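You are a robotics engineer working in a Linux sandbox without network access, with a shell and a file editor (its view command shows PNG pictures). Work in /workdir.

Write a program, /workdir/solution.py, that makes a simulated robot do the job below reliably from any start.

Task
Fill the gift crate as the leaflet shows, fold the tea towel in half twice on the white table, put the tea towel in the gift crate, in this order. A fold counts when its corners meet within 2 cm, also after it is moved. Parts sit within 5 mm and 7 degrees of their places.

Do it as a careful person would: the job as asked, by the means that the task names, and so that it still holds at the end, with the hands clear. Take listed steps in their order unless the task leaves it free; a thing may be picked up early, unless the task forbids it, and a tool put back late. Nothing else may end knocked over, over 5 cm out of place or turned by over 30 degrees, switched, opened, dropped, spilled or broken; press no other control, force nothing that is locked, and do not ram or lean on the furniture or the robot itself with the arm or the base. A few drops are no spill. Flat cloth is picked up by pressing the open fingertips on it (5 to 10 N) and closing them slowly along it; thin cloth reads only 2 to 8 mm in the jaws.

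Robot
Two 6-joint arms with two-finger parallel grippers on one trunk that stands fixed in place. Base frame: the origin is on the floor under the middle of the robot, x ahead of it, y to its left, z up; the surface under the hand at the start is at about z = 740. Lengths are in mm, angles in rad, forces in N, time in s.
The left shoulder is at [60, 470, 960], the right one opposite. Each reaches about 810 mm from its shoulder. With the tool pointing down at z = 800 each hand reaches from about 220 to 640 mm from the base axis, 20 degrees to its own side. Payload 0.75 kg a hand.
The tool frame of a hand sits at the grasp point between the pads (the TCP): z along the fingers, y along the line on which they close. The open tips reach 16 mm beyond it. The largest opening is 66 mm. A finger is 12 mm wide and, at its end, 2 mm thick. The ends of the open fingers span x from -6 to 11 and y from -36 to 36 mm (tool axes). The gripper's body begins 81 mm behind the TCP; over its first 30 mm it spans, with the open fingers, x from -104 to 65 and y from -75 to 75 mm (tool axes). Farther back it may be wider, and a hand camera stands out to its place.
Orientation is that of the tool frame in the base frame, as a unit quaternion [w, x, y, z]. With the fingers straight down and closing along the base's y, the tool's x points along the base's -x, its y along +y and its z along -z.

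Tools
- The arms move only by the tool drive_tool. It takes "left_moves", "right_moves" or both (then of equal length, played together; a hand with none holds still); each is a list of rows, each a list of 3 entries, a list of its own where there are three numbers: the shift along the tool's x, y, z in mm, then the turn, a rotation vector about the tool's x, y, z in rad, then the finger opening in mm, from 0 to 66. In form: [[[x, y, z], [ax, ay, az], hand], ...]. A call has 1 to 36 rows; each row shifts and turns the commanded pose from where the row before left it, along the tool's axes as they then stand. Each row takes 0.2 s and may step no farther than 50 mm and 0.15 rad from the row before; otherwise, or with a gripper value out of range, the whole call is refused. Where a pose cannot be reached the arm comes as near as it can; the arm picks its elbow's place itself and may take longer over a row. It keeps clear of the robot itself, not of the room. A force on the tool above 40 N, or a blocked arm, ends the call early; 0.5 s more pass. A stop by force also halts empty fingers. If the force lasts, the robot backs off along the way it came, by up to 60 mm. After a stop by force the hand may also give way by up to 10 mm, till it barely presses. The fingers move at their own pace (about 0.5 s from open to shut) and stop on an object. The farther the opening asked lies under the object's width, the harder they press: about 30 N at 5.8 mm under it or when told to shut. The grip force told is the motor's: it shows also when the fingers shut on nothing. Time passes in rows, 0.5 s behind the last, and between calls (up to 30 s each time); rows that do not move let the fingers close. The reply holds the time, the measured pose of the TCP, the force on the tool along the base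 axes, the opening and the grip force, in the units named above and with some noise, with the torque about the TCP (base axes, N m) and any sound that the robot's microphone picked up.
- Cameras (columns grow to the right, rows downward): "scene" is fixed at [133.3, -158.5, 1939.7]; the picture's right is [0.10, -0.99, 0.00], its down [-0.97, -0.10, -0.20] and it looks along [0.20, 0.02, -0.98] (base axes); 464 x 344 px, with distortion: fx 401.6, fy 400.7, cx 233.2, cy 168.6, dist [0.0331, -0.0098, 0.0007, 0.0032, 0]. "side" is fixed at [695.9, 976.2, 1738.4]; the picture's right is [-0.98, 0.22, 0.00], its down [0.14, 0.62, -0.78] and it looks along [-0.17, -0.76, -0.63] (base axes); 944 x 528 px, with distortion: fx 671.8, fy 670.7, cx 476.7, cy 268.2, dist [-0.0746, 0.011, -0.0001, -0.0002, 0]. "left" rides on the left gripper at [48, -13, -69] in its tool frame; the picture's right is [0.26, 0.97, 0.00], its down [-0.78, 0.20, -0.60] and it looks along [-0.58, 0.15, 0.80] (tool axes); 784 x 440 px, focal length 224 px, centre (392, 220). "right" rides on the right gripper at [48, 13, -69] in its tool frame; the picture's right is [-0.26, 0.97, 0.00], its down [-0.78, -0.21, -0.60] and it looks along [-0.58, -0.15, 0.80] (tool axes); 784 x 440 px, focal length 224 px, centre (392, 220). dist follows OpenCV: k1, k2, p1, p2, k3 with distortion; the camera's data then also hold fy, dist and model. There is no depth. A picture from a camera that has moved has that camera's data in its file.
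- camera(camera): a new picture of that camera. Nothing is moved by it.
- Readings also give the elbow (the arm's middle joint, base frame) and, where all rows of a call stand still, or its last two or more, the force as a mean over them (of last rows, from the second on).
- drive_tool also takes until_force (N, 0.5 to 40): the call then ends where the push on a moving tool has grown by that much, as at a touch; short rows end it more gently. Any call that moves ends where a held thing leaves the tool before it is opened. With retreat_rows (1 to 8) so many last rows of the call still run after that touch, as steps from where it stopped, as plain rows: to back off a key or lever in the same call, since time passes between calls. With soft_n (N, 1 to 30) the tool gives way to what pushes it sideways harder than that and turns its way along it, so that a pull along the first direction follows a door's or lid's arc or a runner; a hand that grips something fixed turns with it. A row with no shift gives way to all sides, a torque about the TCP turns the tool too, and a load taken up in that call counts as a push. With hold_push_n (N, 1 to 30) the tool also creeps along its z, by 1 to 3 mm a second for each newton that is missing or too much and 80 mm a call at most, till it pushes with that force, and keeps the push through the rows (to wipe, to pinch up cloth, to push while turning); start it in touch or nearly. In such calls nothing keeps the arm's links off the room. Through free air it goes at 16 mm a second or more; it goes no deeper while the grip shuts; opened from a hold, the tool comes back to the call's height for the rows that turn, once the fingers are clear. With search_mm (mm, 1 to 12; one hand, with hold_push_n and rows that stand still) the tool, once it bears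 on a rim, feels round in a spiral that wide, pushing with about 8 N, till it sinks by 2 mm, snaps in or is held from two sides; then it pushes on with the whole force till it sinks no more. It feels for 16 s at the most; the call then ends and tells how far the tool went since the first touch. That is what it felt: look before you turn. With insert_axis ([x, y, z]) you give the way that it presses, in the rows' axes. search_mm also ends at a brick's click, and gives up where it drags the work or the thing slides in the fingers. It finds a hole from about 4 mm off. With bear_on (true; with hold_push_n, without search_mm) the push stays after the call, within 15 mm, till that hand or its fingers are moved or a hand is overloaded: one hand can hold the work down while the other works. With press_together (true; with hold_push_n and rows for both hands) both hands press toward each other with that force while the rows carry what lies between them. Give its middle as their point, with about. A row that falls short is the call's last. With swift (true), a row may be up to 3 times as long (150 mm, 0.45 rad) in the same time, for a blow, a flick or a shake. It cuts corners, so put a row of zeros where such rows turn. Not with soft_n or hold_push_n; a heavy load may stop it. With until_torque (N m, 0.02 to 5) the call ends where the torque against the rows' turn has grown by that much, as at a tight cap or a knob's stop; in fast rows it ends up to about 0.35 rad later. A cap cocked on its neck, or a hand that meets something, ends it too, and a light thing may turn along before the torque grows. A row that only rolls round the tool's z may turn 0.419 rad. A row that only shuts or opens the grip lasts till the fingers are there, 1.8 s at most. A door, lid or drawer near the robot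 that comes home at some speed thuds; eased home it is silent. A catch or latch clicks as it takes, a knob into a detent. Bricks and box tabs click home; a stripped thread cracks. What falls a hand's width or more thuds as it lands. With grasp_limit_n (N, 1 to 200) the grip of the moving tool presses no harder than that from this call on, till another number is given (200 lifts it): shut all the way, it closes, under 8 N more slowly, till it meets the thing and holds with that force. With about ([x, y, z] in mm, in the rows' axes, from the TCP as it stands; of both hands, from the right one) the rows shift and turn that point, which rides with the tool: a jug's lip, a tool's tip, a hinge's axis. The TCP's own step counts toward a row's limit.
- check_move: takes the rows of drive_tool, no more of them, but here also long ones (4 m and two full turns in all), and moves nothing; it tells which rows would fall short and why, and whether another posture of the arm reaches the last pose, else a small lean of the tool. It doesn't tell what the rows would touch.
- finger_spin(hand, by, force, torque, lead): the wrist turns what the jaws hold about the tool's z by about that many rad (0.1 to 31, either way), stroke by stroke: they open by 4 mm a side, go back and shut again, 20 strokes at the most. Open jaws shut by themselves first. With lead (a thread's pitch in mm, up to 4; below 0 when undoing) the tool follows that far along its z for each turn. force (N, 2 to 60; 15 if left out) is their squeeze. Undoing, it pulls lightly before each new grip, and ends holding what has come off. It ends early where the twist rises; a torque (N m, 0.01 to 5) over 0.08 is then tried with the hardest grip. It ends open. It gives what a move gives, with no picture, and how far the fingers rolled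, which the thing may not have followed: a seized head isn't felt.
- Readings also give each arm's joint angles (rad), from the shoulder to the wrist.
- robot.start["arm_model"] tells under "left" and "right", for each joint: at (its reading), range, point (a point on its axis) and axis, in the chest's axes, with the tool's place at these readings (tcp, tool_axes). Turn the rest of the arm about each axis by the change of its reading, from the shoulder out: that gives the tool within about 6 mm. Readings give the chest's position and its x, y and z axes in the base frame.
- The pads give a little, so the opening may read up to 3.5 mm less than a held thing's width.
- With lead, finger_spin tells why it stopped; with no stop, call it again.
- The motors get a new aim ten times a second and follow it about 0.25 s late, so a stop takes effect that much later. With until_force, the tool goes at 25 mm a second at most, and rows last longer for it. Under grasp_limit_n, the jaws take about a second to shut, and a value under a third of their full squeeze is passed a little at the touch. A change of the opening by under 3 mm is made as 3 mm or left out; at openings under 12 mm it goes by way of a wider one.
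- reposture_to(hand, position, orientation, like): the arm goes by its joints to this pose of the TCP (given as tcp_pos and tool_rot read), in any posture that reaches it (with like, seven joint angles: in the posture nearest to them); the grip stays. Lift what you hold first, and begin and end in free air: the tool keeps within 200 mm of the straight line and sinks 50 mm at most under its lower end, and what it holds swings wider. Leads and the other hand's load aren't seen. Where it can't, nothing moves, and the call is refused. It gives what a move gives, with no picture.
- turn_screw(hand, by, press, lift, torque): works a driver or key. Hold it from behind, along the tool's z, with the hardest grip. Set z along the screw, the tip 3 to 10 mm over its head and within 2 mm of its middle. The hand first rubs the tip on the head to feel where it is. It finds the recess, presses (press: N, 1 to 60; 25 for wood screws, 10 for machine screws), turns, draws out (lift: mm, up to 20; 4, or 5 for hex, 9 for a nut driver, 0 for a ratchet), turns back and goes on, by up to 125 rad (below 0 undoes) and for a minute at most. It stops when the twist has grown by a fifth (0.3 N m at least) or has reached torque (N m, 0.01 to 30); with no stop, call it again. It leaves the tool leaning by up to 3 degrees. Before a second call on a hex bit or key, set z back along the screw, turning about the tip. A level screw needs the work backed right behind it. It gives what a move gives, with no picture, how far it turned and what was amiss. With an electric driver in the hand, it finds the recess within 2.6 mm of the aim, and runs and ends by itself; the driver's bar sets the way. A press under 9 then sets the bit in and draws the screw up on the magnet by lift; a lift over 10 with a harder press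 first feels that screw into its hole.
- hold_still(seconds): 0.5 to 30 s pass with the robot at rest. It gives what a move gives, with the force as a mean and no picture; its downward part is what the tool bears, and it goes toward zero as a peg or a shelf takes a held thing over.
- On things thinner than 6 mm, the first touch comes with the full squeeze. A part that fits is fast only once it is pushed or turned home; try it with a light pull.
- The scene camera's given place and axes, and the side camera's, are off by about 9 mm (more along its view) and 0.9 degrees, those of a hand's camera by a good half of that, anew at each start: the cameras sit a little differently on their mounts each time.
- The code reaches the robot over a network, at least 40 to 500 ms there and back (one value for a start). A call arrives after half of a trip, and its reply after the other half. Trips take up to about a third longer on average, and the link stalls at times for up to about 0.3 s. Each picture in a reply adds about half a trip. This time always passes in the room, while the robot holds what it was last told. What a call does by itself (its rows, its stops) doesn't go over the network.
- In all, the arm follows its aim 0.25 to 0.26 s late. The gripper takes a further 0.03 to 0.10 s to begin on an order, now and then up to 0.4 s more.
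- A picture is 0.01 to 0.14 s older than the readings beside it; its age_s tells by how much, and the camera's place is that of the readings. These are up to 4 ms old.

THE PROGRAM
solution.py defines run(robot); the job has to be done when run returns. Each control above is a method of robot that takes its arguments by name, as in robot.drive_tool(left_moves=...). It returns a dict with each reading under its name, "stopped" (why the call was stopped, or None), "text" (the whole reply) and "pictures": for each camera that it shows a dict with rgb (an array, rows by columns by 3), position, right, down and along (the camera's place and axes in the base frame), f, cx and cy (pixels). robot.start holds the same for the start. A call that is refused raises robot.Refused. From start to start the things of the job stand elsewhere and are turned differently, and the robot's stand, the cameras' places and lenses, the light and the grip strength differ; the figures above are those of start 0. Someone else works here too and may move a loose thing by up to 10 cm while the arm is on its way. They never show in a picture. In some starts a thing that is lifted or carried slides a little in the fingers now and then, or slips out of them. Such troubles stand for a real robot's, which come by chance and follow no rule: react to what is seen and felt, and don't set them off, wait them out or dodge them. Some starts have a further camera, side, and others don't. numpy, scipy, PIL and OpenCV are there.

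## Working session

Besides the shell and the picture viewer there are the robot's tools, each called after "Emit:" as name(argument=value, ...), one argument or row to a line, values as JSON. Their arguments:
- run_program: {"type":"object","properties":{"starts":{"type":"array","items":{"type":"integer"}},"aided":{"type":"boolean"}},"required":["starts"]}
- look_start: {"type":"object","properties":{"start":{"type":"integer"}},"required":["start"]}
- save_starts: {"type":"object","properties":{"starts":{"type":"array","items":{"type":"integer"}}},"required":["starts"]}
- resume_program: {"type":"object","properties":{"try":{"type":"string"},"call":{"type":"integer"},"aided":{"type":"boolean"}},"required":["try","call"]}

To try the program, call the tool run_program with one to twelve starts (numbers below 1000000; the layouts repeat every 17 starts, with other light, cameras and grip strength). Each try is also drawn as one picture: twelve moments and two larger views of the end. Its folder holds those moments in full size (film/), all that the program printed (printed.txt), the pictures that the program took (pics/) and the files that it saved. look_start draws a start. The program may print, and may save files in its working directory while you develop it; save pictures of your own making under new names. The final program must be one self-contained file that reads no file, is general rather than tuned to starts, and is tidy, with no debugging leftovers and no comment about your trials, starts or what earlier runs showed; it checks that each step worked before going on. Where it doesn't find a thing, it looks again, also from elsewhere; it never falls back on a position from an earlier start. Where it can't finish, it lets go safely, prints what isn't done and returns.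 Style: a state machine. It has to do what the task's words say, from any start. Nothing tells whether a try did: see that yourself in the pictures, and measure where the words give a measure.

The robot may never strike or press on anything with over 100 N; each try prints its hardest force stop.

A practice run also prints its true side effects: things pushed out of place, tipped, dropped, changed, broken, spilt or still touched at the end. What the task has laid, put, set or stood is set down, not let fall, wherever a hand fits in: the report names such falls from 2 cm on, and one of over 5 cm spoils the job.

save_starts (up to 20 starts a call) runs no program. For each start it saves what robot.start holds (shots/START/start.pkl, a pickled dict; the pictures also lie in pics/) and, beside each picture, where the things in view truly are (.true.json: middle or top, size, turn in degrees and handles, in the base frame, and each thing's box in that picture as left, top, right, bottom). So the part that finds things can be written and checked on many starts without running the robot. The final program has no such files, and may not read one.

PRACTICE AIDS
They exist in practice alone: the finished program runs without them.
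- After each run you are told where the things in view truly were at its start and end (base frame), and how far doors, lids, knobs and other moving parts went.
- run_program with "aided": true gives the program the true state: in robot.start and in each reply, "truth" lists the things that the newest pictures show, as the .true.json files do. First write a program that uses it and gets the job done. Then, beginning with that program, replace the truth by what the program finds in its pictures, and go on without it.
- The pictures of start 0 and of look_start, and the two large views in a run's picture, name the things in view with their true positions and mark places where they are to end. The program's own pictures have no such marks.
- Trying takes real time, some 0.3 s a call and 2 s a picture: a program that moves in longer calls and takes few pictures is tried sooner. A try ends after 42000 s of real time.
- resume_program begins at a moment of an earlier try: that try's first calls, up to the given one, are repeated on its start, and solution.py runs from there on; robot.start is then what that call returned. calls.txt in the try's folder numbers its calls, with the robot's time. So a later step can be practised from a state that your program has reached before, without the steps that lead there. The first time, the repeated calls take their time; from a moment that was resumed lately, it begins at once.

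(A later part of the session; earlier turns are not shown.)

```bash
cd /workdir && cat src/g_bench.py src/j_job.py exp/dev.py exp/full.py exp/logger.py
```

```text
# --------------------------------------------------------------------------
# The bench: what stands where, and moving and looking among it
# --------------------------------------------------------------------------

WORK_AREA, CELL = ((190, -680), (810, 520)), 3.0
FLOOR = floor_plan(*WORK_AREA, CELL, TABLE)


def near(T, reach):
    return T[:2, 3] - reach, T[:2, 3] + reach


def standing(T, z=TABLE):
    return level(at_height(T[:3, 3], z), heading(T[:3, 0]))


def table_edges(view):
    """Where the white table ends toward the robot, and on the left."""
    light = np.nan_to_num(view.read(view.shades.min(-1), FLOOR), nan=-3)
    x, y = FLOOR[:, 0, 0], FLOOR[0, :, 1]
    along_x = np.percentile(light[:, abs(y) < 330], 70, axis=1)
    along_y = np.percentile(light[abs(x - 460) < 150], 70, axis=0)
    rise, fall = (ndimage.gaussian_filter1d(np.exp(profile), 2, order=1) for profile in (along_x, along_y))
    return x[(rise * (x < 340)).argmax()], y[(fall * (y > 250)).argmin()]


def towel_patch(view, plan=FLOOR, cell=CELL):
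    """The largest patch of red checks on a level grid of points, as a mask."""
    red = (np.nan_to_num(view.read(view.likeness("checks"), plan)) > 0.5).astype(np.uint8)
    disc = cv2.getStructuringElement(cv2.MORPH_ELLIPSE, (2 * round(17 / cell) + 1,) * 2)
    labels, count = ndimage.label(cv2.morphologyEx(red, cv2.MORPH_CLOSE, disc, borderValue=0))
    sizes = np.bincount(labels.ravel(), minlength=2)[1:] * cell ** 2
    return ndimage.binary_fill_holes(labels == sizes.argmax() + 1) & (sizes.max() > 2500)


class Bench(Rig):
    def __init__(self, robot):
        super().__init__(robot)
        self.parts = leaflet_parts()
        self.block = Part("block", BLOCK, (0, 0), 0, TWOFOLD,
                          [Grip((0, 0, 13), 0, lean, 44, abs(lean - 20) / 30) for lean in (0, 15, 30)])
        self.marks = {}  # model: landmark, for the things that stand still
        self.fixtures = {}  # model: pose, for the holder and the leaflet
        self.heap = None  # the room that the crumpled towel takes up
        self.edges = None  # the table's near x and its left y

    @property
    def crate(self):
        return self.marks[CRATE].pose

    def other(self, arm):
        return self.left if arm is self.right else self.right

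    def load(self, arm):
        return next((part for part in self.parts + [self.block] if part.arm is arm), None)

    def things(self, without=None):
        """The rigid things on the table, each with its pose."""
        found = list(self.fixtures.items())
        found += [(part.model, part.pose) for part in self.parts + [self.block]
                  if part.pose is not None and part is not without and not part.packed]
        if CRATE in self.marks:
            found += [(CRATE, self.crate)] + [(part.model, self.crate @ part.home) for part in self.parts if part.packed]
        return found

    def obstacles(self, without=None):
        return [(ROOM, pose())] + self.things(without)

    def surroundings(self, arm):
        """All that an arm has to pass: the obstacles, the towel, and the other hand with its load."""
        other = self.other(arm)
        found, load = self.obstacles() + [(hand(round(other.width)), other.pose)], self.load(other)
        found += [] if self.heap is None else [(self.heap, pose())]
        return found + ([] if load is None else [(load.model, other.pose @ load.in_hand)])

    def free_space(self, things):
        """For each point of FLOOR, how far it is from these things and from the table's edges."""
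        free = ((FLOOR[..., 0] > self.edges[0]) & (FLOOR[..., 1] < self.edges[1])).astype(np.uint8)
        for solid, T in things:
            cells = (apply(T, solid.points) - FLOOR[0, 0])[:, 1::-1] / CELL
            cv2.fillConvexPoly(free, cv2.convexHull(cells.round().astype(np.int32)), 0)
        return ndimage.distance_transform_edt(free) * CELL

    def way(self, arm, T, opening=None):
        return route(arm, T, arm.opening if opening is None else opening, self.load(arm), self.surroundings(arm))

    def go(self, arm, T, opening=None):
        self.move(self.way(arm, T, opening))

    def aside(self, arm):
        """The way to a place where the arm covers nothing."""
        return self.way(arm, pose((280, 690 * arm.outward, 990), downward(0.3 * arm.outward)))

    def park(self):
        self.move(*map(self.aside, self.arms))

    def squeeze(self, arm, opening):
        self.move(Path(arm).open(opening).wait(1))

    def withdraw(self, arm, d):
        """Go straight by d, as far as that is in reach."""
        ends = [shifted(arm.goal, share * d) for share in (1, 0.6, 0.3)]
        self.move(Path(arm).line(next((T for T in ends if arm.strain(T) < math.inf), ends[-1]), 12))

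    def peek(self, arm, point, distance, yaw=0.0, lean=0.25):
        self.go(arm, gaze(arm, point, distance, yaw, lean), OPEN)
        return self.look(arm)

    def mark(self, model, view, fit):
        self.marks[model] = self.survey.landmark(fit.pose)
        self.sighted(view, self.marks[model], fit)

    def recognise(self, view, model, shift=4.0, turn=0.015):
        """Look for a standing thing where it was, and learn from it. Tells whether it shows there."""
        pivot = None if view.arm is None else pose(view.arm.pose[:3, 3])
        fit = model.fit(view, self.marks[model].pose, shift, turn, pivot)
        seen = fit.merit > 0.5 and fit.used.mean() > (0.15 if model is CRATE else 0.5)
        dbg('  rec', view.arm and view.arm.side, model.colour, len(model.parts), fit.count, fit.merit, g6(fit.x)) if fit.count else 0  # DEV
        if seen:
            self.sighted(view, self.marks[model], fit)
        return seen

    def observe(self, view, first=None):
        """Learn from all the standing things in a view, beginning with one that may be far off."""
        if view.arm is not None and view.arm.width > 50:
            self.seat_camera(view)
        if first is None or self.recognise(view, first, 7.0, 0.035):
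            for model in [model for model in self.marks if model is not first]:
                self.recognise(view, model)

    def search(self, find, arm=None, last=None):
        """Look for a thing where it was last, then from above, then from all around. Gives view and fit."""
        def views():
            if arm is not None:
                yield self.peek(arm, last[:3, 3], 330), near(last, 150)
            self.park()
            yield self.look(), WORK_AREA
            for x, y in itertools.product((620, 380), (330, 110, -110, -330, -550)):
                seeker, other = self.arms if y > 0 else self.arms[::-1]
                if not self.load(seeker):
                    self.move(self.aside(other))
                    yield self.peek(seeker, vec(x, y, TABLE), 380), near(pose((x, y, 0)), 230)
        for view, area in views():
            fit = find(view, *area)
            dbg('  search', view.arm and view.arm.side, fit and fit.merit, fit and fit.pose[:3, 3])  # DEV
            if fit is not None:
                return view, fit
        raise Trouble("it is nowhere to be seen")

    def acquire(self, arm, model, find, distance):
        """First sight of a landmark by a hand whose camera may still be off by some degrees."""
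        place = self.marks[model].pose
        for yaw, lean in ((0, 0.1), (0.5, 0.3), (-0.5, 0.3)):
            view = self.peek(arm, place[:3, 3], distance, yaw, lean)
            rough = find(view, *near(place, 90))
            guesses = [place]
            if rough is not None:
                turn = wrap(heading(rough.pose[:3, 0]) - heading(place[:3, 0]), math.pi / 2)
                guesses.append(level(rough.pose[:3, 3], heading(place[:3, 0]) + turn))
            fit = max((model.fit(view, guess, shift, 0.05, pose(pivot[:3, 3])) for guess in guesses
                       for shift, pivot in ((18, arm.pose), (10, guess))), key=lambda fit: fit.merit)
            dbg('  acquire', arm.side, rough and rough.merit, fit.count, fit.merit, g6(fit.x))  # DEV
            if fit.merit > 0.45 and fit.used.mean() > 0.4:
                return view, fit
        raise Trouble("the hand's camera does not show it")

    def locate_crate(self):
        """Find the crate and which way it faces, and calibrate the right arm on it."""
        def weigh(view, fit):
            pivot = None if view.arm is None else pose(view.arm.pose[:3, 3])
            fits = [CRATE.fit(view, fit.pose @ turn, 2, 0.008, pivot) for turn in QUARTERS]
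            best = max(fits, key=lambda fit: fit.merit)
            dbg('  crate', fit.count, [round(f.merit, 2) for f in fits], g6(fit.x))  # DEV
            if best.merit > 0.5:
                self.sighted(view, self.marks[CRATE], best)
            return np.array([fit.merit for fit in fits])
        self.marks.pop(CRATE, None)
        view, fit = self.search(find_crate)
        self.marks[CRATE] = self.survey.landmark(fit.pose)
        merits = weigh(view, fit)
        self.marks[CRATE].turn = QUARTERS[merits.argmax()]
        merits += weigh(*self.acquire(self.right, CRATE, find_crate, 330))
        for distance, yaw, lean in ((280, 0.7, 0.5), (250, 1.6, 0.1), (250, -0.6, -0.1), (220, -1.5, 0.5)):
            view = self.peek(self.right, self.crate[:3, 3], distance, yaw, lean)
            self.seat_camera(view)
            merits += weigh(view, CRATE.fit(view, self.crate, 7, 0.035, pose(self.right.pose[:3, 3])))
            self.marks[CRATE].turn = QUARTERS[merits.argmax()]

    def check_crate(self, view):
        """Make sure that the crate stands where it did, and follow it if it has slid a little."""
        fit = CRATE.fit(view, self.crate, (4, 4, 2), 0.012, pose(view.arm.pose[:3, 3]))
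        dbg('  crate', fit.count, fit.merit, g6(fit.x))  # DEV
        if fit.count < 15:
            return
        if fit.merit < 0.45:
            del self.marks[CRATE]
            raise Trouble("the crate is not where it was")
        if norm(fit.x[:2]) > 2.5 or abs(fit.x[5]) > 0.012:
            self.mark(CRATE, view, fit)
        else:
            self.sighted(view, self.marks[CRATE], fit)

    def check_load(self, view, part):
        """Make sure that the hand still holds the part, and measure how."""
        arm = part.arm
        if not part.grip.fits(arm.width):
            raise Trouble("it is not in the fingers")
        expected = arm.pose @ part.in_hand
        if part.model is DIVIDER:
            fit = DIVIDER.fit(view, expected, (0.1, 0.6, 0.5), (0.015, 0.05, 0.015),
                              pose(apply(arm.pose, TIP), expected[:3, :3]))
        else:
            fit = part.model.fit(view, expected, (3, 0.6, 3), (0.02, 0.08, 0.02), arm.pose @ pose(TIP - 6 * UP))
        dbg('  load', part.name, arm.width, fit.count, fit.merit, g6(fit.x), 'err', err(part, fit.pose))  # DEV
        if fit.merit > 0.4:
            part.in_hand = inv(arm.pose) @ fit.pose


# --------------------------------------------------------------------------
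# The state machine
# --------------------------------------------------------------------------

class Job:
    def __init__(self, robot):
        self.bench = Bench(robot)
        self.packer, self.folder = Packer(self.bench), Folder(self.bench)
        self.state = State.SURVEY
        self.mishaps = collections.Counter()

    def steps(self):
        """For each state, its step and the state that follows a mishap in it."""
        packer, folder = self.packer, self.folder
        return {
            State.SURVEY: (packer.survey, State.SURVEY),
            State.NEXT_PART: (packer.next_part, State.RESCUE_PART),
            State.FIND_PART: (packer.find_part, State.RESCUE_PART),
            State.PICK: (packer.pick, State.RESCUE_PART),
            State.CARRY: (packer.carry, State.RESCUE_PART),
            State.HAND_OVER: (packer.hand_over, State.RESCUE_PART),
            State.SET_ASIDE: (packer.set_aside, State.RESCUE_PART),
            State.PLACE: (packer.place, State.RESCUE_PART),
            State.CHECK_PART: (packer.check_part, State.RESCUE_PART),
            State.RESCUE_PART: (packer.rescue_part, State.RESCUE_PART),
            State.MAKE_ROOM: (folder.make_room, State.GIVE_UP),
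            State.MOVE_BLOCK: (self.move_block, State.GIVE_UP),
            State.LIFT_TOWEL: (folder.lift_towel, State.GIVE_UP),
            State.TAKE_DIAGONAL: (folder.take_diagonal, State.GIVE_UP),
            State.TAKE_EDGE: (folder.take_edge, State.GIVE_UP),
            State.SPREAD: (folder.spread, State.GIVE_UP),
            State.FIRST_FOLD: (folder.first_fold, State.GIVE_UP),
            State.SECOND_FOLD: (folder.second_fold, State.GIVE_UP),
            State.STOW: (folder.stow, State.GIVE_UP),
        }

    def move_block(self):
        bench, packer, block = self.bench, self.packer, self.bench.block
        reserved = Solid(box((-30, -180, 0), (280, 180, 10)) + self.folder.site)
        _, grip, T = cheapest(packer.ways(bench.left, block, block.pose))
        for place in packer.free_places(block, pose(R=T[:3, :3]), T[:3, 3], reserved):
            aside = access(bench.left, block, place, grip, grip.wide, bench.obstacles(block))[1]
            if aside is not None:
                dbg('block to', aside[:3, 3])  # DEV
                block.home = block.pose
                packer.take(block, bench.left, grip, T)
                packer.put_down(block, aside)
                break
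        return State.LIFT_TOWEL

    def run(self):
        while self.state not in (State.DONE, State.GIVE_UP):
            step, fallback = self.steps()[self.state]
            checkpoint(self)  # DEV
            try:
                self.state = step()
            except Trouble as trouble:
                dbg('TROUBLE', self.state.name, trouble); [self.bench.look(a) for a in (*self.bench.arms, None)]  # DEV
                self.mishaps[self.packer.part] += 1
                self.state = fallback if self.mishaps[self.packer.part] < 4 else State.GIVE_UP


def run(robot):
    Job(robot).run()

NAMES = {'red jar': 'rhubarb sauce jar', 'purple jar': 'chia jam jar', 'yellow jar': 'maple syrup jar', 'green jar': 'chutney jar', 'divider': 'crate divider', 'spoon': 'jam spoon', 'dipper': 'syrup dipper'}
def g6(g): return np.r_[g[:3], g[3:] / DEG].round(1)
def gs(g): return '%s/%d/w%d' % (apply(g.tool, TIP).round(), round(math.acos(-g.tool[2, 2]) / DEG), g.width)
def err(part, T):
    t = LOG.truth.get(NAMES[part.name])
    if not t: return '--'
    return np.r_[apply(T, part.model.high * UP / 2) - t['centre'], wrap(heading(T[:3, 0]) / DEG - t['yaw'], 180) * (part.turns is TWOFOLD), math.acos(min(1, T[2, 2])) / DEG, t['tilt']].round(1)
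def seat_err(part):
    t, c = LOG.truth.get(NAMES[part.name]), LOG.truth.get('gift crate')
    if not t: return '--'
    C = level(at_height(c['centre'], 740), c['yaw'] * DEG)
    return np.r_[apply(inv(C @ part.home), t['centre']) - part.model.high * UP / 2, wrap(t['yaw'] - c['yaw'], 180), t['tilt']].round(1)
def own(): return np.array(LOG.truth['tea towel']['own_corners'])
def checkpoint(job):
    "save what is needed to resume"
    b = job.bench
    dbg('==', job.state.name)
    d = dict(state=job.state.name, err=[o.error for o in (b.scene, b.left, b.right)], seat=[a.seat for a in b.arms],
             arm=[(a.command, a.opening, a.aim, a.trim, a.play) for a in b.arms], crate=b.crate if CRATE in b.marks else None,
             fix=list(b.fixtures.values()), heap=b.heap and b.heap.parts[0], edges=b.edges,
             parts=[dict(p.__dict__, model=None, grips=None, turns=None, arm=p.arm and p.arm.side, grip=p.grip and p.grips.index(p.grip)) for p in b.parts + [b.block]],
             part=job.packer.part and job.packer.part.name,
             folder={k: v for k, v in job.folder.__dict__.items() if k not in ('bench', 'left', 'right', 'yaws')}, yaws={a.side: y for a, y in job.folder.yaws.items()})
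    _cps[LOG.n] = d; _pk.dump(_cps, open('cp.pkl', 'wb'))
_cps = {}
def restore(robot, run, n):
    d = _pk.load(open('/workdir/runs/%s/cp.pkl' % run, 'rb'))[n]
    now = robot.start
    first = _pk.load(open('/workdir/shots/0/start.pkl', 'rb'))
    robot.start = first; job = Job(robot); b = job.bench; robot.start = dict(now, pictures=now.get('pictures') or {})
    b.survey = Survey()
    for o, e, s in zip((b.scene, b.left, b.right), d['err'], (SCENE_SPREAD, ARM_SPREAD, ARM_SPREAD)):
        o.error = e; b.survey.register(o, s); b.survey.add([o], lambda x, e=e, s=s: (x - e) / s * 30)
    for a, s, c in zip(b.arms, d['seat'], d['arm']):
        a.read(now if 'left_tcp_pos' in now else robot.hold_still(seconds=0.5)); a.seat = s; a.command, a.opening, a.aim, a.trim, a.play = c
    b.marks[CRATE] = m = b.survey.landmark(d['crate']); b.survey.add([m], lambda e: e / vec(.5, .5, .003))
    b.fixtures = dict(zip((HOLDER, LEAFLET), d['fix'])); b.heap = None if d['heap'] is None else Solid(d['heap']); b.edges = d['edges']
    for p, q in zip(b.parts + [b.block], d['parts']):
        p.__dict__.update({k: v for k, v in q.items() if k in ('pose', 'last', 'in_hand', 'packed', 'home')})
        p.arm = q['arm'] and getattr(b, q['arm']); p.grip = None if q['grip'] is None else p.grips[min(q['grip'], len(p.grips) - 1)]
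        if p.name == d['part']: job.packer.part = p
    job.folder.__dict__.update(d['folder']); job.folder.yaws = {getattr(b, k): v for k, v in d['yaws'].items()}
    job.state = State[d['state']]
    return job
def guarded(f):
    try: f()
    except Exception as e:
        import traceback; dbg(traceback.format_exc()); print(repr(e)[:200])

def run(robot):
    guarded(lambda: Job(robot).run())

import pickle as _pk, time as _time
np.set_printoptions(precision=2, suppress=True, linewidth=200)
class _Log:
    def __init__(s, robot):
        s._r = robot; s.start = robot.start; s.Refused = robot.Refused; s.n = 0
        s.f = open('log.pkl', 'wb'); s.t0 = _time.time(); s.truth = {}; s.now = 0
        import os; os.makedirs('im', exist_ok=True)
        s._put('start', {}, robot.start)
    def _put(s, name, kw, r):
        d = dict(r); d['pictures'] = {}
        s.now = r.get('time_s', s.now)
        for t in r.get('truth') or []: s.truth[t['name'] + ('_top' if 'top' in t else '')] = t
        for c, p in (r.get('pictures') or {}).items():
            fn = 'im/%03d_%s.png' % (s.n, c); cv2.imwrite(fn, np.ascontiguousarray(p['rgb'][..., ::-1]))
            d['pictures'][c] = dict(p, rgb=fn)
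        _pk.dump((s.n, name, kw, d, _time.time() - s.t0), s.f); s.f.flush()
    def __getattr__(s, name):
        def call(**kw):
            r = getattr(s._r, name)(**kw); s.n += 1; s._put(name, kw, r); return r
        return call
_run = run
def run(robot):
    global LOG
    LOG = _Log(robot); print('began', _time.strftime('%H:%M:%S'))
    try: _run(LOG)
    finally: print('ended', _time.strftime('%H:%M:%S'), 'real', round(_time.time() - LOG.t0), 'cpu', round(_time.process_time()), 'sim', LOG.now)
_dbg = None
def dbg(*a):
    global _dbg
    if _dbg is None: _dbg = open('dbg.txt', 'w')
    print('[%d %.0fs]' % (LOG.n, LOG.now), *[round(float(x), 2) if isinstance(x, (float, np.floating)) else x for x in a], file=_dbg, flush=True)
_views = []
_look = Rig.look
def _look2(self, arm=None, alone=False):
    v = _look(self, arm, alone); v.n = LOG.n
    _views.append((LOG.n, v.placed, v.owner, v.T.copy(), np.packbits(v.hidden > 0), None if arm is None else arm.pose)); return v
Rig.look = _look2
_run2 = run
def run(robot):
    try: _run2(robot)
    finally: _pk.dump({n: (pl(o.error), T, h, P) for n, pl, o, T, h, P in _views}, open('views.pkl', 'wb'))
```

```bash
cd /workdir && cat src/h_fill.py
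```

```text
# --------------------------------------------------------------------------
# Filling the crate. Each step returns the state that follows it.
# --------------------------------------------------------------------------

State = enum.Enum("State", "SURVEY NEXT_PART FIND_PART PICK CARRY HAND_OVER SET_ASIDE PLACE CHECK_PART RESCUE_PART "
                           "MAKE_ROOM MOVE_BLOCK LIFT_TOWEL TAKE_DIAGONAL TAKE_EDGE SPREAD FIRST_FOLD SECOND_FOLD STOW "
                           "RESCUE_TOWEL TIDY INSPECT DONE GIVE_UP")


class Packer:
    def __init__(self, bench):
        self.bench = bench
        self.left, self.right = bench.arms
        self.part = None

    def survey(self):
        """Find all the things, and calibrate the arms and the scene camera on them."""
        bench = self.bench
        for arm in bench.arms:
            bench.align(arm)
        bench.park()
        above = bench.look()
        finders = {DIVIDER_IN_BLOCK: find_divider, FULL_HOLDER: find_holder, LEAFLET: find_leaflet}
        finders.update({jar: functools.partial(find_jar, jar) for jar in JARS.values()})
        for model, find in finders.items():
            fit = find(above, *WORK_AREA)
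            bench.mark(model, *((above, fit) if fit else bench.search(find)))
        self.note_places(above)
        bench.locate_crate()
        bench.move(bench.aside(self.right))
        view, fit = bench.acquire(self.left, DIVIDER_IN_BLOCK, find_divider, 300)
        bench.sighted(view, bench.marks[DIVIDER_IN_BLOCK], fit)
        bench.recognise(view, FULL_HOLDER, 7, 0.03)
        bench.observe(bench.peek(self.left, fit.pose[:3, 3], 260, 0.9, 0.5), DIVIDER_IN_BLOCK)
        for yaw, lean in ((-1.6, 0.3), (-0.9, 0.0)):
            bench.go(self.left, pose((400, 80, 930), downward(yaw, lean)))
            bench.observe(bench.look(self.left), CRATE)
        self.note_places(above)
        return State.NEXT_PART

    def note_places(self, above):
        bench = self.bench
        above.T = above.placed(bench.scene.error)
        bench.edges = table_edges(above)
        heap = FLOOR[towel_patch(above, FLOOR + 20 * UP)][::5]
        bench.heap = Solid(np.vstack([heap, (heap + heap.mean(0)) / 2 + 55 * UP])) if len(heap) else None
        bench.block.pose, holder = bench.marks[DIVIDER_IN_BLOCK].pose, bench.marks[FULL_HOLDER].pose
        bench.fixtures.update({HOLDER: holder, LEAFLET: bench.marks[LEAFLET].pose})
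        for part in bench.parts:
            if part.model is DIVIDER:
                part.pose = bench.block.pose @ IN_BLOCK
            else:
                part.pose = holder @ IN_HOLDER[part.name] if part.name in IN_HOLDER else bench.marks[part.model].pose
        dbg('places', *[err(p, p.pose)[:2] for p in bench.parts], vec(*bench.edges), bench.marks[LEAFLET].pose[:2, 3], heap.mean(0))  # DEV

    def next_part(self):
        self.part = next((part for part in self.bench.parts if not part.packed), None)
        if self.part is None:
            return State.MAKE_ROOM
        return State.FIND_PART if self.part.pose is None else State.PICK

    def find_part(self):
        raise RuntimeError("lost")

    def rescue_part(self):
        """After a mishap: rise clear, and go on with the part if it is still held."""
        bench, part = self.bench, self.part
        if part.arm is not None and not part.grip.fits(part.arm.width):
            part.last, part.arm = part.arm.pose @ part.in_hand, None
        elif part.pose is not None:
            part.last, part.pose = part.pose, None
        for arm in bench.arms:
            if arm is not part.arm:
                bench.squeeze(arm, max(arm.opening, arm.width + 10))
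                bench.withdraw(arm, 45 * -arm.goal[:3, 2])
        if part.arm is None:
            return State.FIND_PART
        bench.withdraw(part.arm, 45 * UP)
        bench.check_load(bench.look(part.arm), part)
        return State.CARRY

    def ways(self, arm, part, T, placing=False):
        return accesses(arm, part, T, self.bench.obstacles(part), placing)

    def placings(self, part):
        return self.ways(self.right, part, self.bench.crate @ part.home, True)

    def best_pick(self, part, T, placings):
        """(cost, arm, grip, turned pose) for the best way to get a part from T into the crate without setting it down."""
        direct = cheapest((pick[0] + placing[0], self.right, *pick[1:]) for pick in self.ways(self.right, part, T)
                          for placing in placings if pick[1] is placing[1])
        if direct[1] is not None or part.model in JARS.values():
            return direct
        cost, pick = handover(part, self.left, self.ways(self.left, part, T), self.right, placings)[:2]
        return direct if pick is None else (cost, self.left, *pick[1:])

    def sight(self, arm, part, belief):
        """What is known of the part's pose after a look with the hand's camera."""
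        fit = part.model.refit(self.bench.look(arm, alone=True), belief)
        dbg('  sight', part.name, fit.count, fit.merit, g6(fit.x), 'err', err(part, fit.pose))  # DEV
        if fit.merit < 0.4:
            raise Trouble("it is not where it was")
        return fit

    def close_in(self, arm, part, grip, T, shift, turn):
        """Guide the hand onto a part that is expected at T, and shut it. Gives the part's pose in the hand."""
        bench = self.bench
        belief = Belief(T, shift, turn, T @ pose(part.model.high * UP / 2))
        oblique = side_look(arm, T @ grip.tool, bench.surroundings(arm)) if grip.width < 30 else None
        if oblique is not None:
            bench.go(arm, oblique, OPEN)
            with contextlib.suppress(Trouble):
                belief = self.sight(arm, part, belief)
        bench.go(arm, backed(belief.pose @ grip.tool, 65), OPEN)
        belief = self.sight(arm, part, belief)
        bench.move(Path(arm).open(grip.wide).line(backed(belief.pose @ grip.tool, 28), 25))
        bench.settle(arm, tries=1)
        T = self.sight(arm, part, belief).pose
        bench.move(Path(arm).line(backed(T @ grip.tool, 24)).line(T @ grip.tool, 12))
        bench.settle(arm, within=2.0, tries=1)
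        bench.squeeze(arm, 0)
        dbg('  closed', arm.width, g6(gap(T @ grip.tool, arm.pose)))  # DEV
        if not grip.fits(arm.width):
            raise Trouble("the fingers missed it")
        held = inv(arm.pose) @ T
        return shifted(held, -EY * apply(held @ grip.tool, TIP)[1])

    def take(self, part, arm, grip, T):
        bench = self.bench
        dbg('pick', part.name, arm.side, gs(grip))  # DEV
        if norm(bench.other(arm).pose[:3, 3] - T[:3, 3]) < 450:
            bench.move(bench.aside(bench.other(arm)))
        part.in_hand = self.close_in(arm, part, grip, T, vec(7, 7, 2), vec(0.015, 0.015, 0.02))
        part.arm, part.grip, part.pose = arm, grip, None
        for model in [model for model in bench.marks if part.model in model.members]:
            del bench.marks[model]
        bench.move(Path(arm).by(8 * UP).by(40 * UP, 14))
        bench.check_load(bench.look(arm), part)

    def pick(self):
        part = self.part
        choice = self.best_pick(part, part.pose, self.placings(part))
        if choice[1] is None:
            choice = cheapest((cost, arm, grip, T) for arm in self.bench.arms
                              for cost, grip, T in self.ways(arm, part, part.pose))
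        if choice[1] is None:
            raise Trouble("no hand can take it")
        self.take(part, *choice[1:])
        return State.CARRY

    def carry(self):
        """Choose how the part gets from the hand that holds it to its place."""
        part, placings = self.part, self.placings(self.part)
        if part.arm is self.right and any(placing[1] is part.grip for placing in placings):
            return State.PLACE
        if part.arm is self.left and part.model not in JARS.values():
            return State.HAND_OVER
        return State.SET_ASIDE

    def hand_over(self):
        bench, part, giver, taker = self.bench, self.part, self.left, self.right
        plan = handover(part, giver, [(0, part.grip)], taker, self.placings(part))
        if plan[1] is None:
            return State.SET_ASIDE
        _, _, (_, grip, _), T, turn = plan
        dbg('hand over', gs(grip), plan[0], T[:3, 3], heading(T[:3, 0]), heading(turn[:3, 0]))  # DEV
        bench.go(giver, T @ inv(part.in_hand))
        bench.check_load(bench.look(giver), part)
        held = self.close_in(taker, part, grip, giver.pose @ part.in_hand @ turn, 4.0, 0.025)
        bench.squeeze(giver, part.grip.wide)
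        part.arm, part.grip, part.in_hand = taker, grip, held
        bench.move(Path(giver).line(backed(giver.goal, 50), 25))
        return State.PLACE

    def free_places(self, part, attitude, wish, reserved=None):
        """Poses on the table with room for the part in an attitude, those nearest to a wish first."""
        bench = self.bench
        room = bench.free_space(bench.things(part) + [(solid, pose()) for solid in (bench.heap, reserved) if solid])
        spots, space = FLOOR[::4, ::4].reshape(-1, 3), room[::4, ::4].ravel()
        cost = np.linalg.norm(spots - wish, axis=1) + 300 * ramp(space, 75, 30) + 1e4 * (space < 26)
        for spot, turn in itertools.product(spots[np.argsort(cost)[:240]], ROUND[:12:3]):
            T = pose(spot) @ turn @ attitude
            if sample(room, (apply(T, part.model.points) - FLOOR[0, 0])[:, 1::-1] / CELL).min() > 5:
                yield T

    def put_down(self, part, T):
        bench, arm = self.bench, part.arm
        seat = T @ inv(part.in_hand)
        bench.go(arm, shifted(seat, 40 * UP))
        bench.move(Path(arm).line(shifted(seat, 8 * UP), 15))
        bench.settle(arm, tries=1)
        bench.move(Path(arm).line(shifted(seat, -2.5 * UP), 3))
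        self.let_go(part, T, part.grip.wide)

    def let_go(self, part, T, opening):
        bench, arm = self.bench, part.arm
        bench.squeeze(arm, opening)
        part.arm, part.pose = None, T
        away = [backed(shifted(arm.goal, rise * UP), distance) for rise, distance in ((0, 25), (12, 50), (20, 70))]
        bench.move(Path(arm).line(away[0], 12).line(away[1]).open(OPEN).line(away[2]))

    def set_aside(self):
        """Put the part where it can be taken with a better grip, or by the other hand."""
        bench, part, placings = self.bench, self.part, self.placings(self.part)
        for place in self.free_places(part, pose(), vec(420, -20, TABLE)):
            T = access(part.arm, part, place, part.grip, part.grip.wide, bench.obstacles())[1]
            if T is not None and self.best_pick(part, T, placings)[1] is not None:
                dbg('set aside', T[:3, 3])  # DEV
                self.put_down(part, T)
                return State.PICK
        raise Trouble("there is no room to set it down")

    def thread(self, arm, part, T):
        """Start the divider into its slots: one end first, then that end against the wall, then the other."""
        def held(along, depth, tilt, across=0.0, yaw=0.0):
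            end = DIVIDER.high * EX
            return T @ pose(end + (along, across, part.entry - depth), rot((0, tilt, yaw))) @ pose(-end) @ inv(part.in_hand)
        path, tilt = Path(arm), 4 * DEG
        path.line(held(-3.5, -3, tilt), 4)
        for i, depth in enumerate(np.linspace(-3, 8, 31)):
            path.add(held(-3.5, depth, tilt, across=2 * math.sin(i * math.pi / 6)))
        path.line(held(3.5, 8, tilt), 2)
        for i, share in enumerate(np.linspace(1, 0, 31)):
            path.add(held(3.5, 8, share * tilt, yaw=0.01 * math.sin(i * math.pi / 6)))
        self.bench.move(path.line(held(0, 9, 0), 2))
        before = part.in_hand
        self.bench.check_load(self.bench.look(arm), part)
        tipped = rotvec((inv(before) @ part.in_hand)[:3, :3])[1]
        dbg('  thread', tipped / DEG, g6(gap(arm.goal, arm.pose)), arm.force, seat_err(part))  # DEV
        if abs(tipped) > 2.5 * DEG:
            part.in_hand = part.in_hand @ pose(-4 * np.sign(tipped) * EX)
            raise Trouble("one end has missed its slot")

    def sink(self, arm, part, T):
        """Lower the part to T, stirring it gently where it meets an edge."""
        seat = T @ inv(part.in_hand)
        height, stuck = gap(seat, arm.pose)[2], 0
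        while height > 1.0 and stuck < 7:
            press = 5 if height > part.entry - 7 else 14
            low = shifted(seat, max(height - press, -2.5) * UP)
            path = Path(arm).correct(0.8, height=False).line(low, press / 3)
            for i in range(1, 25 if stuck > 1 else 0):
                phase, size = i * math.pi / 12, 0.45 * stuck
                stir = size * vec(1.3 * math.sin(phase), math.sin(4 * phase), 0, 0, 0, 0.006 * math.sin(3 * phase))
                path.add(T @ twist(stir) @ inv(T) @ low)
            self.bench.move(path)
            before, height = height, gap(seat, arm.pose)[2]
            dbg('  sink', stuck, g6(gap(seat, arm.pose)), arm.force)  # DEV
            stuck = stuck + 1 if height > before - 2 else 0
            if stuck and height < 8:
                return
        if stuck:
            raise Trouble("it does not go in")

    def place(self):
        bench, part, arm = self.bench, self.part, self.right
        cost, turned = access(arm, part, bench.crate @ part.home, part.grip, part.grip.ajar, bench.obstacles())
        if turned is None:
            return State.SET_ASIDE
        home = inv(bench.crate) @ turned
        dbg('place', part.name, cost)  # DEV

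        def above(height):
            return shifted(bench.crate @ home, (part.entry + height) * UP) @ inv(part.in_hand)
        bench.move(bench.way(arm, above(25)), bench.aside(self.left))
        for height in (14, 12) if part.model is DIVIDER else (6, 3):
            view = bench.look(arm)
            bench.check_load(view, part)
            view.hidden |= view.cover([apply(arm.pose @ part.in_hand, piece) for piece in part.model.parts], 3)
            bench.check_crate(view)
            bench.move(Path(arm).line(above(height), 10))
            bench.settle(arm, within=0.8)
        if part.model is DIVIDER:
            self.thread(arm, part, bench.crate @ home)
        self.sink(arm, part, bench.crate @ home)
        self.let_go(part, bench.crate @ home, part.grip.ajar)
        return State.CHECK_PART

    def check_part(self):
        """See that the part sits in its place."""
        bench, part = self.bench, self.part
        view = bench.look(self.right)
        bench.check_crate(view)
        home = bench.crate @ part.home
        fit = part.model.fit(view, home, (2.5, 2.5, 2), 0.02, home @ pose(part.model.high * UP / 2))
        dbg('verify', part.name, fit.count, fit.merit, g6(fit.x), 'true', seat_err(part))  # DEV
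        part.packed = True
        return State.NEXT_PART
```

```bash
cd /workdir && cat src/i_towel.py; cat tmp/fake.py; cat ed.py d.sh show.py
```

```text
# --------------------------------------------------------------------------
# The tea towel. It is lifted by its corners so that its own weight straightens it.
# --------------------------------------------------------------------------

TOWEL_WIDTH, TOWEL_LENGTH = 300.0, 380.0
DIAGONAL = math.hypot(TOWEL_WIDTH, TOWEL_LENGTH)
PINCH, INSET = 26.0, 16.0  # the opening for a pinch, and how far from a corner's tip it is made


def tips(arm):
    return apply(arm.pose, TIP)


def tips_at(point, R):
    return pose(point - R @ TIP, R)


class Folder:
    def __init__(self, bench):
        self.bench = bench
        self.left, self.right = bench.arms
        self.site = None  # the middle of the line on which the folds are to lie
        self.yaws = {}  # for each hand that holds the towel, how it is turned

    def hold_poses(self, arm, point, yaw, before):
        """(cost, pose) for the ways to hold the fingertips at a point."""
        way = heading(point - arm.shoulder)
        for lean, aside, turn in itertools.product(np.arange(0, 1.45, 0.12), (0, -0.5, 0.5), (0, -0.4, 0.4)):
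            T = tips_at(point, downward(yaw + turn, lean, way + aside))
            yield arm.strain(T) + abs(lean - 0.45) + abs(aside) + 3 * abs(turn) + norm(gap(before, T)[3:]), T

    def pinch_poses(self, arm, point, across):
        """(cost, pose) for the ways to pinch at a point; the fingers close on a level line, best along `across`."""
        for yaw, lean in itertools.product(np.arange(-150, 151, 15) * DEG, np.arange(0, 1.0, 0.12)):
            yaw += heading(point - arm.shoulder)
            T = tips_at(at_height(point, TABLE), downward(yaw, lean))
            yield (arm.strain(T) + arm.strain(shifted(T, 50 * UP)) / 3 + abs(lean - 0.3)
                   + 4 * (toward(yaw) @ across) ** 2), T

    def choose(self, *offers):
        """One pose from each hand's offers: the cheapest that keep clear of the room and of each other."""
        obstacles = [(ROOM, pose(-20 * UP))] + self.bench.things()
        ranked = [sorted((option for option in offer if option[0] < math.inf), key=lambda option: option[0])
                  for offer in offers]
        clear = [itertools.islice((option for option in options if clearance(hand(PINCH), option[1], obstacles, 9) > 8), 25)
                 for options in ranked]
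        for choice in sorted(itertools.product(*clear), key=lambda choice: sum(cost for cost, _ in choice)):
            first, *others = poses = [T for _, T in choice]
            if clearance(hand(PINCH), first, [(hand(PINCH), T) for T in others]) > 24:
                return poses
        raise Trouble("the hands cannot get there")

    def draw(self, *stops, step=28.0):
        """Take the hands that hold the towel through stops, each a point for every such hand, the left first."""
        paths = [Path(arm) for arm in self.bench.arms if arm in self.yaws]
        for points in stops:
            begins = [apply(path.end, TIP) for path in paths]
            legs = math.ceil(max(map(norm, np.subtract(points, begins))) / 150 + 0.01)
            turns = [wrap(self.yaws[path.arm] - tool_yaw(path.end)) for path in paths]
            for rest in np.linspace(1, 0, legs + 1)[1:]:
                goals = self.choose(*(self.hold_poses(path.arm, point + rest * (begin - point),
                                                      self.yaws[path.arm] - rest * turn, path.end)
                                      for path, point, begin, turn in zip(paths, points, begins, turns)))
                effort = max(norm(gap(path.end, T) * (1, 1, 1, 150, 150, 150)) for path, T in zip(paths, goals))
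                for path, T in zip(paths, goals):
                    path.line(T, rows=math.ceil(effort / step + 0.01))
        self.bench.move(*paths)
        dbg('  drew', [path.arm.width for path in paths], *[tips(path.arm).round() for path in paths], *[path.arm.force for path in paths])  # DEV
        if any(path.arm.width < 0.6 for path in paths):
            raise Trouble("it has left the fingers")

    def pinch(self, *jobs):
        """Press the open fingertips on the cloth and close them slowly. A job is (arm, point, closing direction)."""
        bench = self.bench
        goals = dict(zip([job[0] for job in jobs], self.choose(*(self.pinch_poses(*job) for job in jobs))))
        dbg('  pinch', *[(arm.side, apply(T, TIP).round(), round(tool_yaw(T) / DEG), round(math.acos(-T[2, 2]) / DEG)) for arm, T in goals.items()])  # DEV
        for arm, T in goals.items():
            bench.go(arm, shifted(T, 55 * UP), PINCH)
        bench.move(*(Path(arm).line(shifted(T, 14 * UP), 20) for arm, T in goals.items()))
        bench.settle(*goals, tries=1)
        paths = [Path(arm).line(shifted(T, -3 * UP), 6) for arm, T in goals.items()]
        for path, opening in itertools.product(paths, [*np.arange(PINCH - 4, 0, -4), 0, 0]):
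            path.open(opening).by(-0.05 * UP)
        bench.move(*paths)
        self.yaws.update({arm: tool_yaw(T) for arm, T in goals.items()})
        dbg('  pinched', *[(arm.width, tips(arm).round(), arm.force) for arm in goals])  # DEV
        bench.move(*(Path(arm).by(25 * UP, 10) for arm in goals))
        [bench.look(arm) for arm in goals]  # DEV
        if any(arm.width < 0.6 for arm in goals):
            raise Trouble("the fingers did not catch it")

    def release(self, *arms):
        self.bench.move(*(Path(arm).open(22).wait(1).line(backed(arm.goal, 20), 10).by(45 * UP, 25) for arm in arms))
        for arm in arms:
            del self.yaws[arm]

    def make_room(self):
        """Choose where to fold, and move the empty block off that place."""
        bench = self.bench
        x = bench.edges[0] + 30
        fixed, loose = (ndimage.distance_transform_edt(bench.free_space(things)[FLOOR[:, 0, 0] > x] > 0) * CELL
                        for things in (bench.things(bench.block), [(BLOCK, bench.block.pose)]))

        def margin(room, y):
            return room[:round(250 / CELL), abs(FLOOR[0, :, 1] - y) < TOWEL_WIDTH / 2].min()

        def cost(y):
            stretch = norm(self.left.shoulder[:2] - (x + TOWEL_LENGTH / 2, abs(y) - TOWEL_WIDTH / 2))
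            return (abs(y - 30) / 150 + 4 * ramp(stretch, 660, 740) ** 2
                    + 6 * ramp(margin(fixed, y), 70, 10) ** 2 + 2 * ramp(margin(loose, y), 60, 25))
        y = min(range(-200, 260, 10), key=cost)
        self.site = vec(x, y, TABLE)
        dbg('site', self.site, margin(fixed, y), margin(loose, y))  # DEV
        return State.MOVE_BLOCK if margin(loose, y) < 30 else State.LIFT_TOWEL

    def patch(self, view):
        points = FLOOR[towel_patch(view, FLOOR + 4 * UP)]
        if not len(points):
            raise Trouble("the towel is not to be seen")
        return points

    def lift_towel(self):
        """Take the heap by the part that sticks out most."""
        bench = self.bench
        bench.park()
        middle = self.patch(bench.look()).mean(0)
        points = self.patch(bench.peek(self.left, middle - 30 * EX, 330, lean=0.05))
        middle = points.mean(0)
        end = max(points, key=lambda p: norm(p - middle) - 0.3 * p[0])
        inward = unit(points[np.linalg.norm(points - end, axis=1) < 40].mean(0) - end)
        dbg('end', end, *own())  # DEV
        bench.heap = None
        self.pinch((self.left, end + INSET * inward, inward))
        self.draw([at_height(middle, TABLE + 220)], step=35)
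        return State.TAKE_DIAGONAL

    def take_diagonal(self):
        """Let the towel hang from one hand, lay its lowest corner on the table, and pinch that with the other."""
        bench = self.bench
        (holder,) = self.yaws
        taker = bench.other(holder)
        inward = unit(vec(-1, holder.outward, 0))
        spot = self.site + (175, np.clip(-self.site[1] * taker.outward, 0, 110) * taker.outward, 0)
        self.yaws[holder] = -holder.outward * math.pi / 4
        self.draw([spot + (DIAGONAL + 25) * UP], step=35)
        view = bench.peek(taker, spot + 60 * UP, 300, lean=0.6)
        bench.look()  # DEV
        length = tips(holder)[2] - own()[:, 2].min()
        dbg('hangs', length, *own())  # DEV
        self.draw([spot + (length + 12) * UP], [spot + 45 * inward + (length - 35) * UP],
                  [spot + 185 * inward + (length - 95) * UP], step=22)
        view = bench.peek(taker, spot + 40 * inward, 220, lean=0.3)
        corner = min(own(), key=lambda c: norm(c - spot))
        dbg('tip', corner - spot, *own())  # DEV
        self.pinch((taker, corner + INSET * inward, inward))
        self.span = length - INSET
        if holder is self.right or length > DIAGONAL - 70:
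            return State.TAKE_EDGE
        self.draw([self.site + (80, 130, 60), self.site + (150, 0, 200)])
        self.release(holder)
        bench.move(bench.aside(holder))
        return State.TAKE_DIAGONAL

    def abreast(self, x, y, height, apart):
        return [self.site + (x, y + side * apart / 2, height) for side in (1, -1)]

    def lay(self, y, apart, hanging, lying):
        """Lower the hanging towel while drawing it toward the robot, until so much of it lies flat."""
        far = lying + 60
        while max(norm((point - arm.shoulder)[:2]) for arm, point in zip(self.bench.arms, self.abreast(far, y, 0, apart))) > 700:
            far -= 10
        self.draw(self.abreast(far, y, hanging + 45, apart), step=32)
        self.bench.look(); LOG.camera(camera='side') if 'side' in LOG.start['pictures'] else 0; dbg('hang', *own())  # DEV
        self.draw(self.abreast(far - 45, y, hanging - 15, apart), self.abreast(far - 150, y, hanging - 48, apart),
                  self.abreast(0, y, hanging - lying, apart), step=22)

    def take_edge(self):
        """Stretched along its diagonal, the towel lies down with its other two corners out. Pinch one of them."""
        bench = self.bench
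        self.yaws = {arm: -arm.outward * math.pi / 4 for arm in bench.arms}
        apart, depth = self.span - 12, TOWEL_WIDTH * TOWEL_LENGTH / DIAGONAL
        y = apart / 2 - 145
        self.draw(self.abreast(120, y, depth + 130, 300), self.abreast(150, y, depth + 70, apart))
        self.lay(y, apart, depth + 10, 175)
        self.draw(self.abreast(-5, y, 35, apart - 20))
        self.release(self.left)
        expected = at_height(tips(self.right), TABLE) + (200, TOWEL_WIDTH ** 2 / DIAGONAL - INSET, 0)
        view = bench.peek(self.left, expected + (-30, 55, 0), 300, lean=0.1)
        bench.look()  # DEV
        corner = min(own(), key=lambda c: norm(c - expected))
        dbg('peak', corner - expected, *own())  # DEV
        self.pinch((self.left, corner - INSET * EX, -EX))
        return State.SPREAD

    def spread(self):
        """Lay the towel down so that its two free corners lie flat and uncovered."""
        apart, hanging = TOWEL_WIDTH - 2 * INSET - 5, TOWEL_LENGTH - INSET
        self.yaws = {arm: -arm.outward * math.pi / 4 for arm in self.bench.arms}
        self.draw([tips(self.left) + 150 * UP, tips(self.right) + 130 * UP], self.abreast(130, 0, hanging, apart))
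        self.lay(0, apart, hanging, 235)
        self.draw(self.abreast(60, 0, 60, apart), self.abreast(90, 0, 20, apart))
        self.release(*self.bench.arms)
        return State.FIRST_FOLD

    def far_corners(self, y, lying, width):
        [self.bench.look(arm) for arm in (self.left, self.right, None)]
        found = [min(own(), key=lambda c: norm(c - p)) for p in self.abreast(lying, y, 0, width)]
        dbg('far corners', *(np.array(found) - self.abreast(lying, y, 0, width)), 'all', *own())  # DEV
        return [at_height(c, TABLE) for c in found]

    def inset(self, corners):
        """Points just inside the two corners of an edge, the left one first, and the directions to them."""
        along = unit(corners[0] - corners[1])
        inwards = [unit(np.cross(UP, along) - side * along) for side in (1, -1)]
        return [corner + INSET * inward for corner, inward in zip(corners, inwards)], inwards

    def fold_back(self, corners):
        """Bring the held corners down onto those that lie on the table, and let go."""
        ends, begins = np.array(self.inset(corners)[0]), np.array([tips(arm) for arm in self.bench.arms])
        self.draw(0.4 * begins + 0.6 * ends + 15 * UP, ends + 28 * UP, ends + 9 * UP, step=16)
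        self.bench.settle(*self.bench.arms, within=2.0, tries=1)
        [self.bench.look(arm) for arm in self.bench.arms]; dbg('before release', *own(), *ends)  # DEV
        self.release(*self.bench.arms)
        [self.bench.look(arm) for arm in self.bench.arms]; dbg('folded', *own())  # DEV

    def first_fold(self):
        bench = self.bench
        bench.move(*(bench.way(arm, gaze(arm, point, 230), OPEN)
                     for arm, point in zip(bench.arms, self.abreast(215, 0, 0, TOWEL_WIDTH - 30))))
        points, inwards = self.inset(self.far_corners(0, 235, TOWEL_WIDTH))
        self.pinch(*zip(bench.arms, points, inwards))
        apart, hanging, lying = TOWEL_WIDTH - 2 * INSET, TOWEL_LENGTH - INSET, TOWEL_LENGTH / 2 + 10
        self.draw(self.abreast(150, 0, 200, apart))
        self.lay(0, apart, hanging, lying)
        self.corners = self.far_corners(0, lying, TOWEL_WIDTH)
        self.fold_back(self.corners)
        return State.SECOND_FOLD

    def second_fold(self):
        bench = self.bench
        bench.park(); bench.look()  # DEV
        left, right = self.corners
        back = np.cross(UP, unit(left - right)) * (TOWEL_LENGTH / 2 - 6)
        turn = 1 if self.site[1] > 0 else -1
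        points, inwards = self.inset([right, right + back] if turn > 0 else [left + back, left])
        self.pinch(*zip(bench.arms, points, np.cross(UP, inwards)))
        apart, hanging, lying = norm(points[0] - points[1]) - 8, TOWEL_WIDTH - INSET, TOWEL_WIDTH / 2 + 10
        self.draw([point + (0, turn * 90, hanging + 30) for point in points])
        middle, half = (tips(self.left) + tips(self.right)) / 2, unit(points[0] - points[1]) * apart / 2
        for k in (1, 2, 3):
            self.yaws = {arm: yaw + turn * math.pi / 6 for arm, yaw in self.yaws.items()}
            self.draw([middle + side * rot(turn * k * math.pi / 6 * UP) @ half for side in (1, -1)])
        y = float(np.clip(-30 - self.site[1], -55, 55))
        self.lay(y, apart, hanging, lying)
        [self.bench.look(arm) for arm in (self.left, self.right, None)]
        low = own()[own()[:, 2] < 790]
        dbg('low', *low, *self.abreast(lying, y, 0, TOWEL_LENGTH / 2))  # DEV
        free = at_height(low.mean(0), TABLE)
        self.corners = [free, free - 184 * EY] if turn > 0 else [free + 184 * EY, free]
        self.fold_back(self.corners)
        return State.STOW

    def stow(self):
        bench = self.bench
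        bench.park(); bench.look()
        bench.peek(self.right, np.mean(self.corners, 0) - 70 * EX, 260)
        dbg(LOG.truth['tea towel'])
        return State.DONE
"dry run of the whole job against a kinematic stand-in (no pictures): tests planning and code paths"
exec(open('exp/v2.py').read()); exec(open('exp/dev.py').read())
import time,traceback,sys
LAY=pickle.load(open('tmp/lay.pkl','rb'));LF=pickle.load(open('tmp/leaf.pkl','rb'))
LF[1]=dict(centre=(779,146,873),yaw=-90);LF[10]=dict(centre=(737,65,873),yaw=-87)
V='-v' in sys.argv
def dbg(*a):
    if V or a[0] in ('TROUBLE','site','set aside','block to','unreachable','HIT'): print('  ',*a)
def checkpoint(j): dbg('==',j.state.name)
class F: pass
class RB:
    Refused=ValueError
    truth={}
    def camera(s,camera): pass
def go(s):
    global LOG,own
    LOG=r=RB();r.start,th=load(0);job=Job(r);b=job.bench;l=LAY[s];th=load(s)[1];r.truth={'tea towel':0};r.rows=0
    def run(*paths,**o):
        n=max(len(p.rows) for p in paths);r.rows+=n+4;worst=99
        for i in range(n):
            for p in paths:
                if not p.rows: continue
                a=p.arm;old=a.command;a.command,a.opening,a.aim,a.trim,a.play=p.rows[min(i,len(p.rows)-1)];a.joints=a.aim;a.reading=a.links(a.aim)[2]
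                g=gap(old,a.command);assert norm(g[:3])<150 and norm(g[3:])<.45,g
                a.width=max(a.opening,r.w.get(a,2))
                c=clearance(hand(round(a.width)),a.pose,b.things(job.packer.part or b.block)+[(hand(round(b.other(a).width)),b.other(a).pose),(ROOM,pose(-12*UP))],5)
                worst=min(worst,c)
                if c<0 and V: print('     hit',a.side,i,n,round(c),a.pose[:3,3].round(),[k for k,o in enumerate(b.things(job.packer.part or b.block)+[(hand(round(b.other(a).width)),b.other(a).pose)]) if clearance(hand(round(a.width)),a.pose,[o],5)<0])
        if worst<0: dbg('HIT',job.state.name,round(worst),job.packer.part and job.packer.part.name)
    r.w={};b.run=run
    def look(arm=None,alone=False):
        v=F();v.arm=arm;v.hidden=0;v.cover=lambda *a:0;return v
    b.look=look;b.check_load=b.check_crate=lambda *a:None
    ci=job.packer.close_in
    def close_in(arm,part,grip,*a): r.w[arm]=grip.width;return ci(arm,part,grip,*a)
    job.packer.close_in=close_in;job.packer.sight=lambda arm,part,belief:belief
    def cp(): job.packer.part.packed=True;r.w={};return State.NEXT_PART
    job.packer.check_part=cp
    b.marks[CRATE]=b.survey.landmark(l['C']);b.block.pose=l['B'];t=LF[s];b.fixtures={HOLDER:l['H'],LEAFLET:level(at_height(t['centre'],740),(t['yaw']+90)*DEG)@pose((-96,0,0))}
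    t=th['white table_top']['top'];b.edges=(t[0]-310,t[1]+445);c=np.array(th['tea towel']['corners']);c[:,2]=740;b.heap=Solid(np.vstack([c,(c+c.mean(0))/2+55*UP]))
    for p in b.parts: p.pose=l['B']@IN_BLOCK if p.name=='divider' else l['H']@IN_HOLDER[p.name] if p.name in IN_HOLDER else l[p.name]
    f=job.folder;f.patch=lambda v:np.vstack([c,c*.9+.1*c.mean(0)])
    def own():
        st=job.state.name
        if st=='TAKE_DIAGONAL': return np.array([f.site+(150,-75,40)])
        if st=='TAKE_EDGE': return np.array([f.site+(200,-20,0)])
        if st=='SECOND_FOLD': return np.array([at_height(tips(b.left if f.site[1]>0 else b.right),740)+(160,15*np.sign(f.site[1]),0)])
        return np.array(f.abreast(235 if not f.yaws else 205,0,0,300))
    job.state=State.NEXT_PART
    if '-t' in sys.argv:
        for p in b.parts: p.packed=True
    b.park();t0=time.time()
    try: job.run()
    except Exception: print(traceback.format_exc(limit=-1))
    print(s,job.state.name,'sim',r.rows//5,'cpu',round(time.time()-t0),flush=True)
for s in [int(a) for a in sys.argv[1:] if a[0]!='-'] or range(17): go(s)
def sub(f,a,b):
    f='/workdir/src/'+f+'.py' if '.' not in f else f
    s=open(f).read(); assert a in s,(f,a); open(f,'w').write(s.replace(a,b))
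def cut(f,a,b,new):
    "replace from a up to (not including) b; b=None: to the end"
    f='/workdir/src/'+f+'.py' if '.' not in f else f
    s=open(f).read(); i=s.index(a); j=s.index(b,i+1) if b else len(s); open(f,'w').write(s[:i]+new+s[j:])
#!/bin/bash
# d.sh RUN [grep -v pattern] : compact debug log
grep -v '^    \|^  File\|Traceback' /workdir/runs/$1/dbg.txt | sed 's/  */ /g; s/\[ /[/g; s/ \]/]/g; s/-0\. /0 /g; s/\. / /g; s/\.\]/]/g' | grep -v "${2:-XXXX}"
"show.py run ncols scale pat1 pat2 ... : grid of logged pictures"
import sys;from lib0 import *
run,nc,k=sys.argv[1],int(sys.argv[2]),float(sys.argv[3]);ims=[]
for p in sys.argv[4:]:
    if '_start' in p: run=p;continue
    fs=sorted(glob.glob(f'runs/{run}/im/*.png'))
    a,_,c=p.partition(':');lo,_,hi=a.partition('-');hi=hi or lo
    for f in fs:
        n=f.split('/')[-1]
        if int(lo)<=int(n.split('_')[0])<=int(hi) and c in n:
            im=rd(f);im=np.clip(im*min(2,200/np.percentile(im,90)),0,255).astype(np.uint8);im=up(im,k*440/im.shape[0]);cv2.putText(im,n[:-4],(3,15),0,.5,(255,255,0),1);ims.append(im)
save('tmp/a.png',grid(ims,nc))
```

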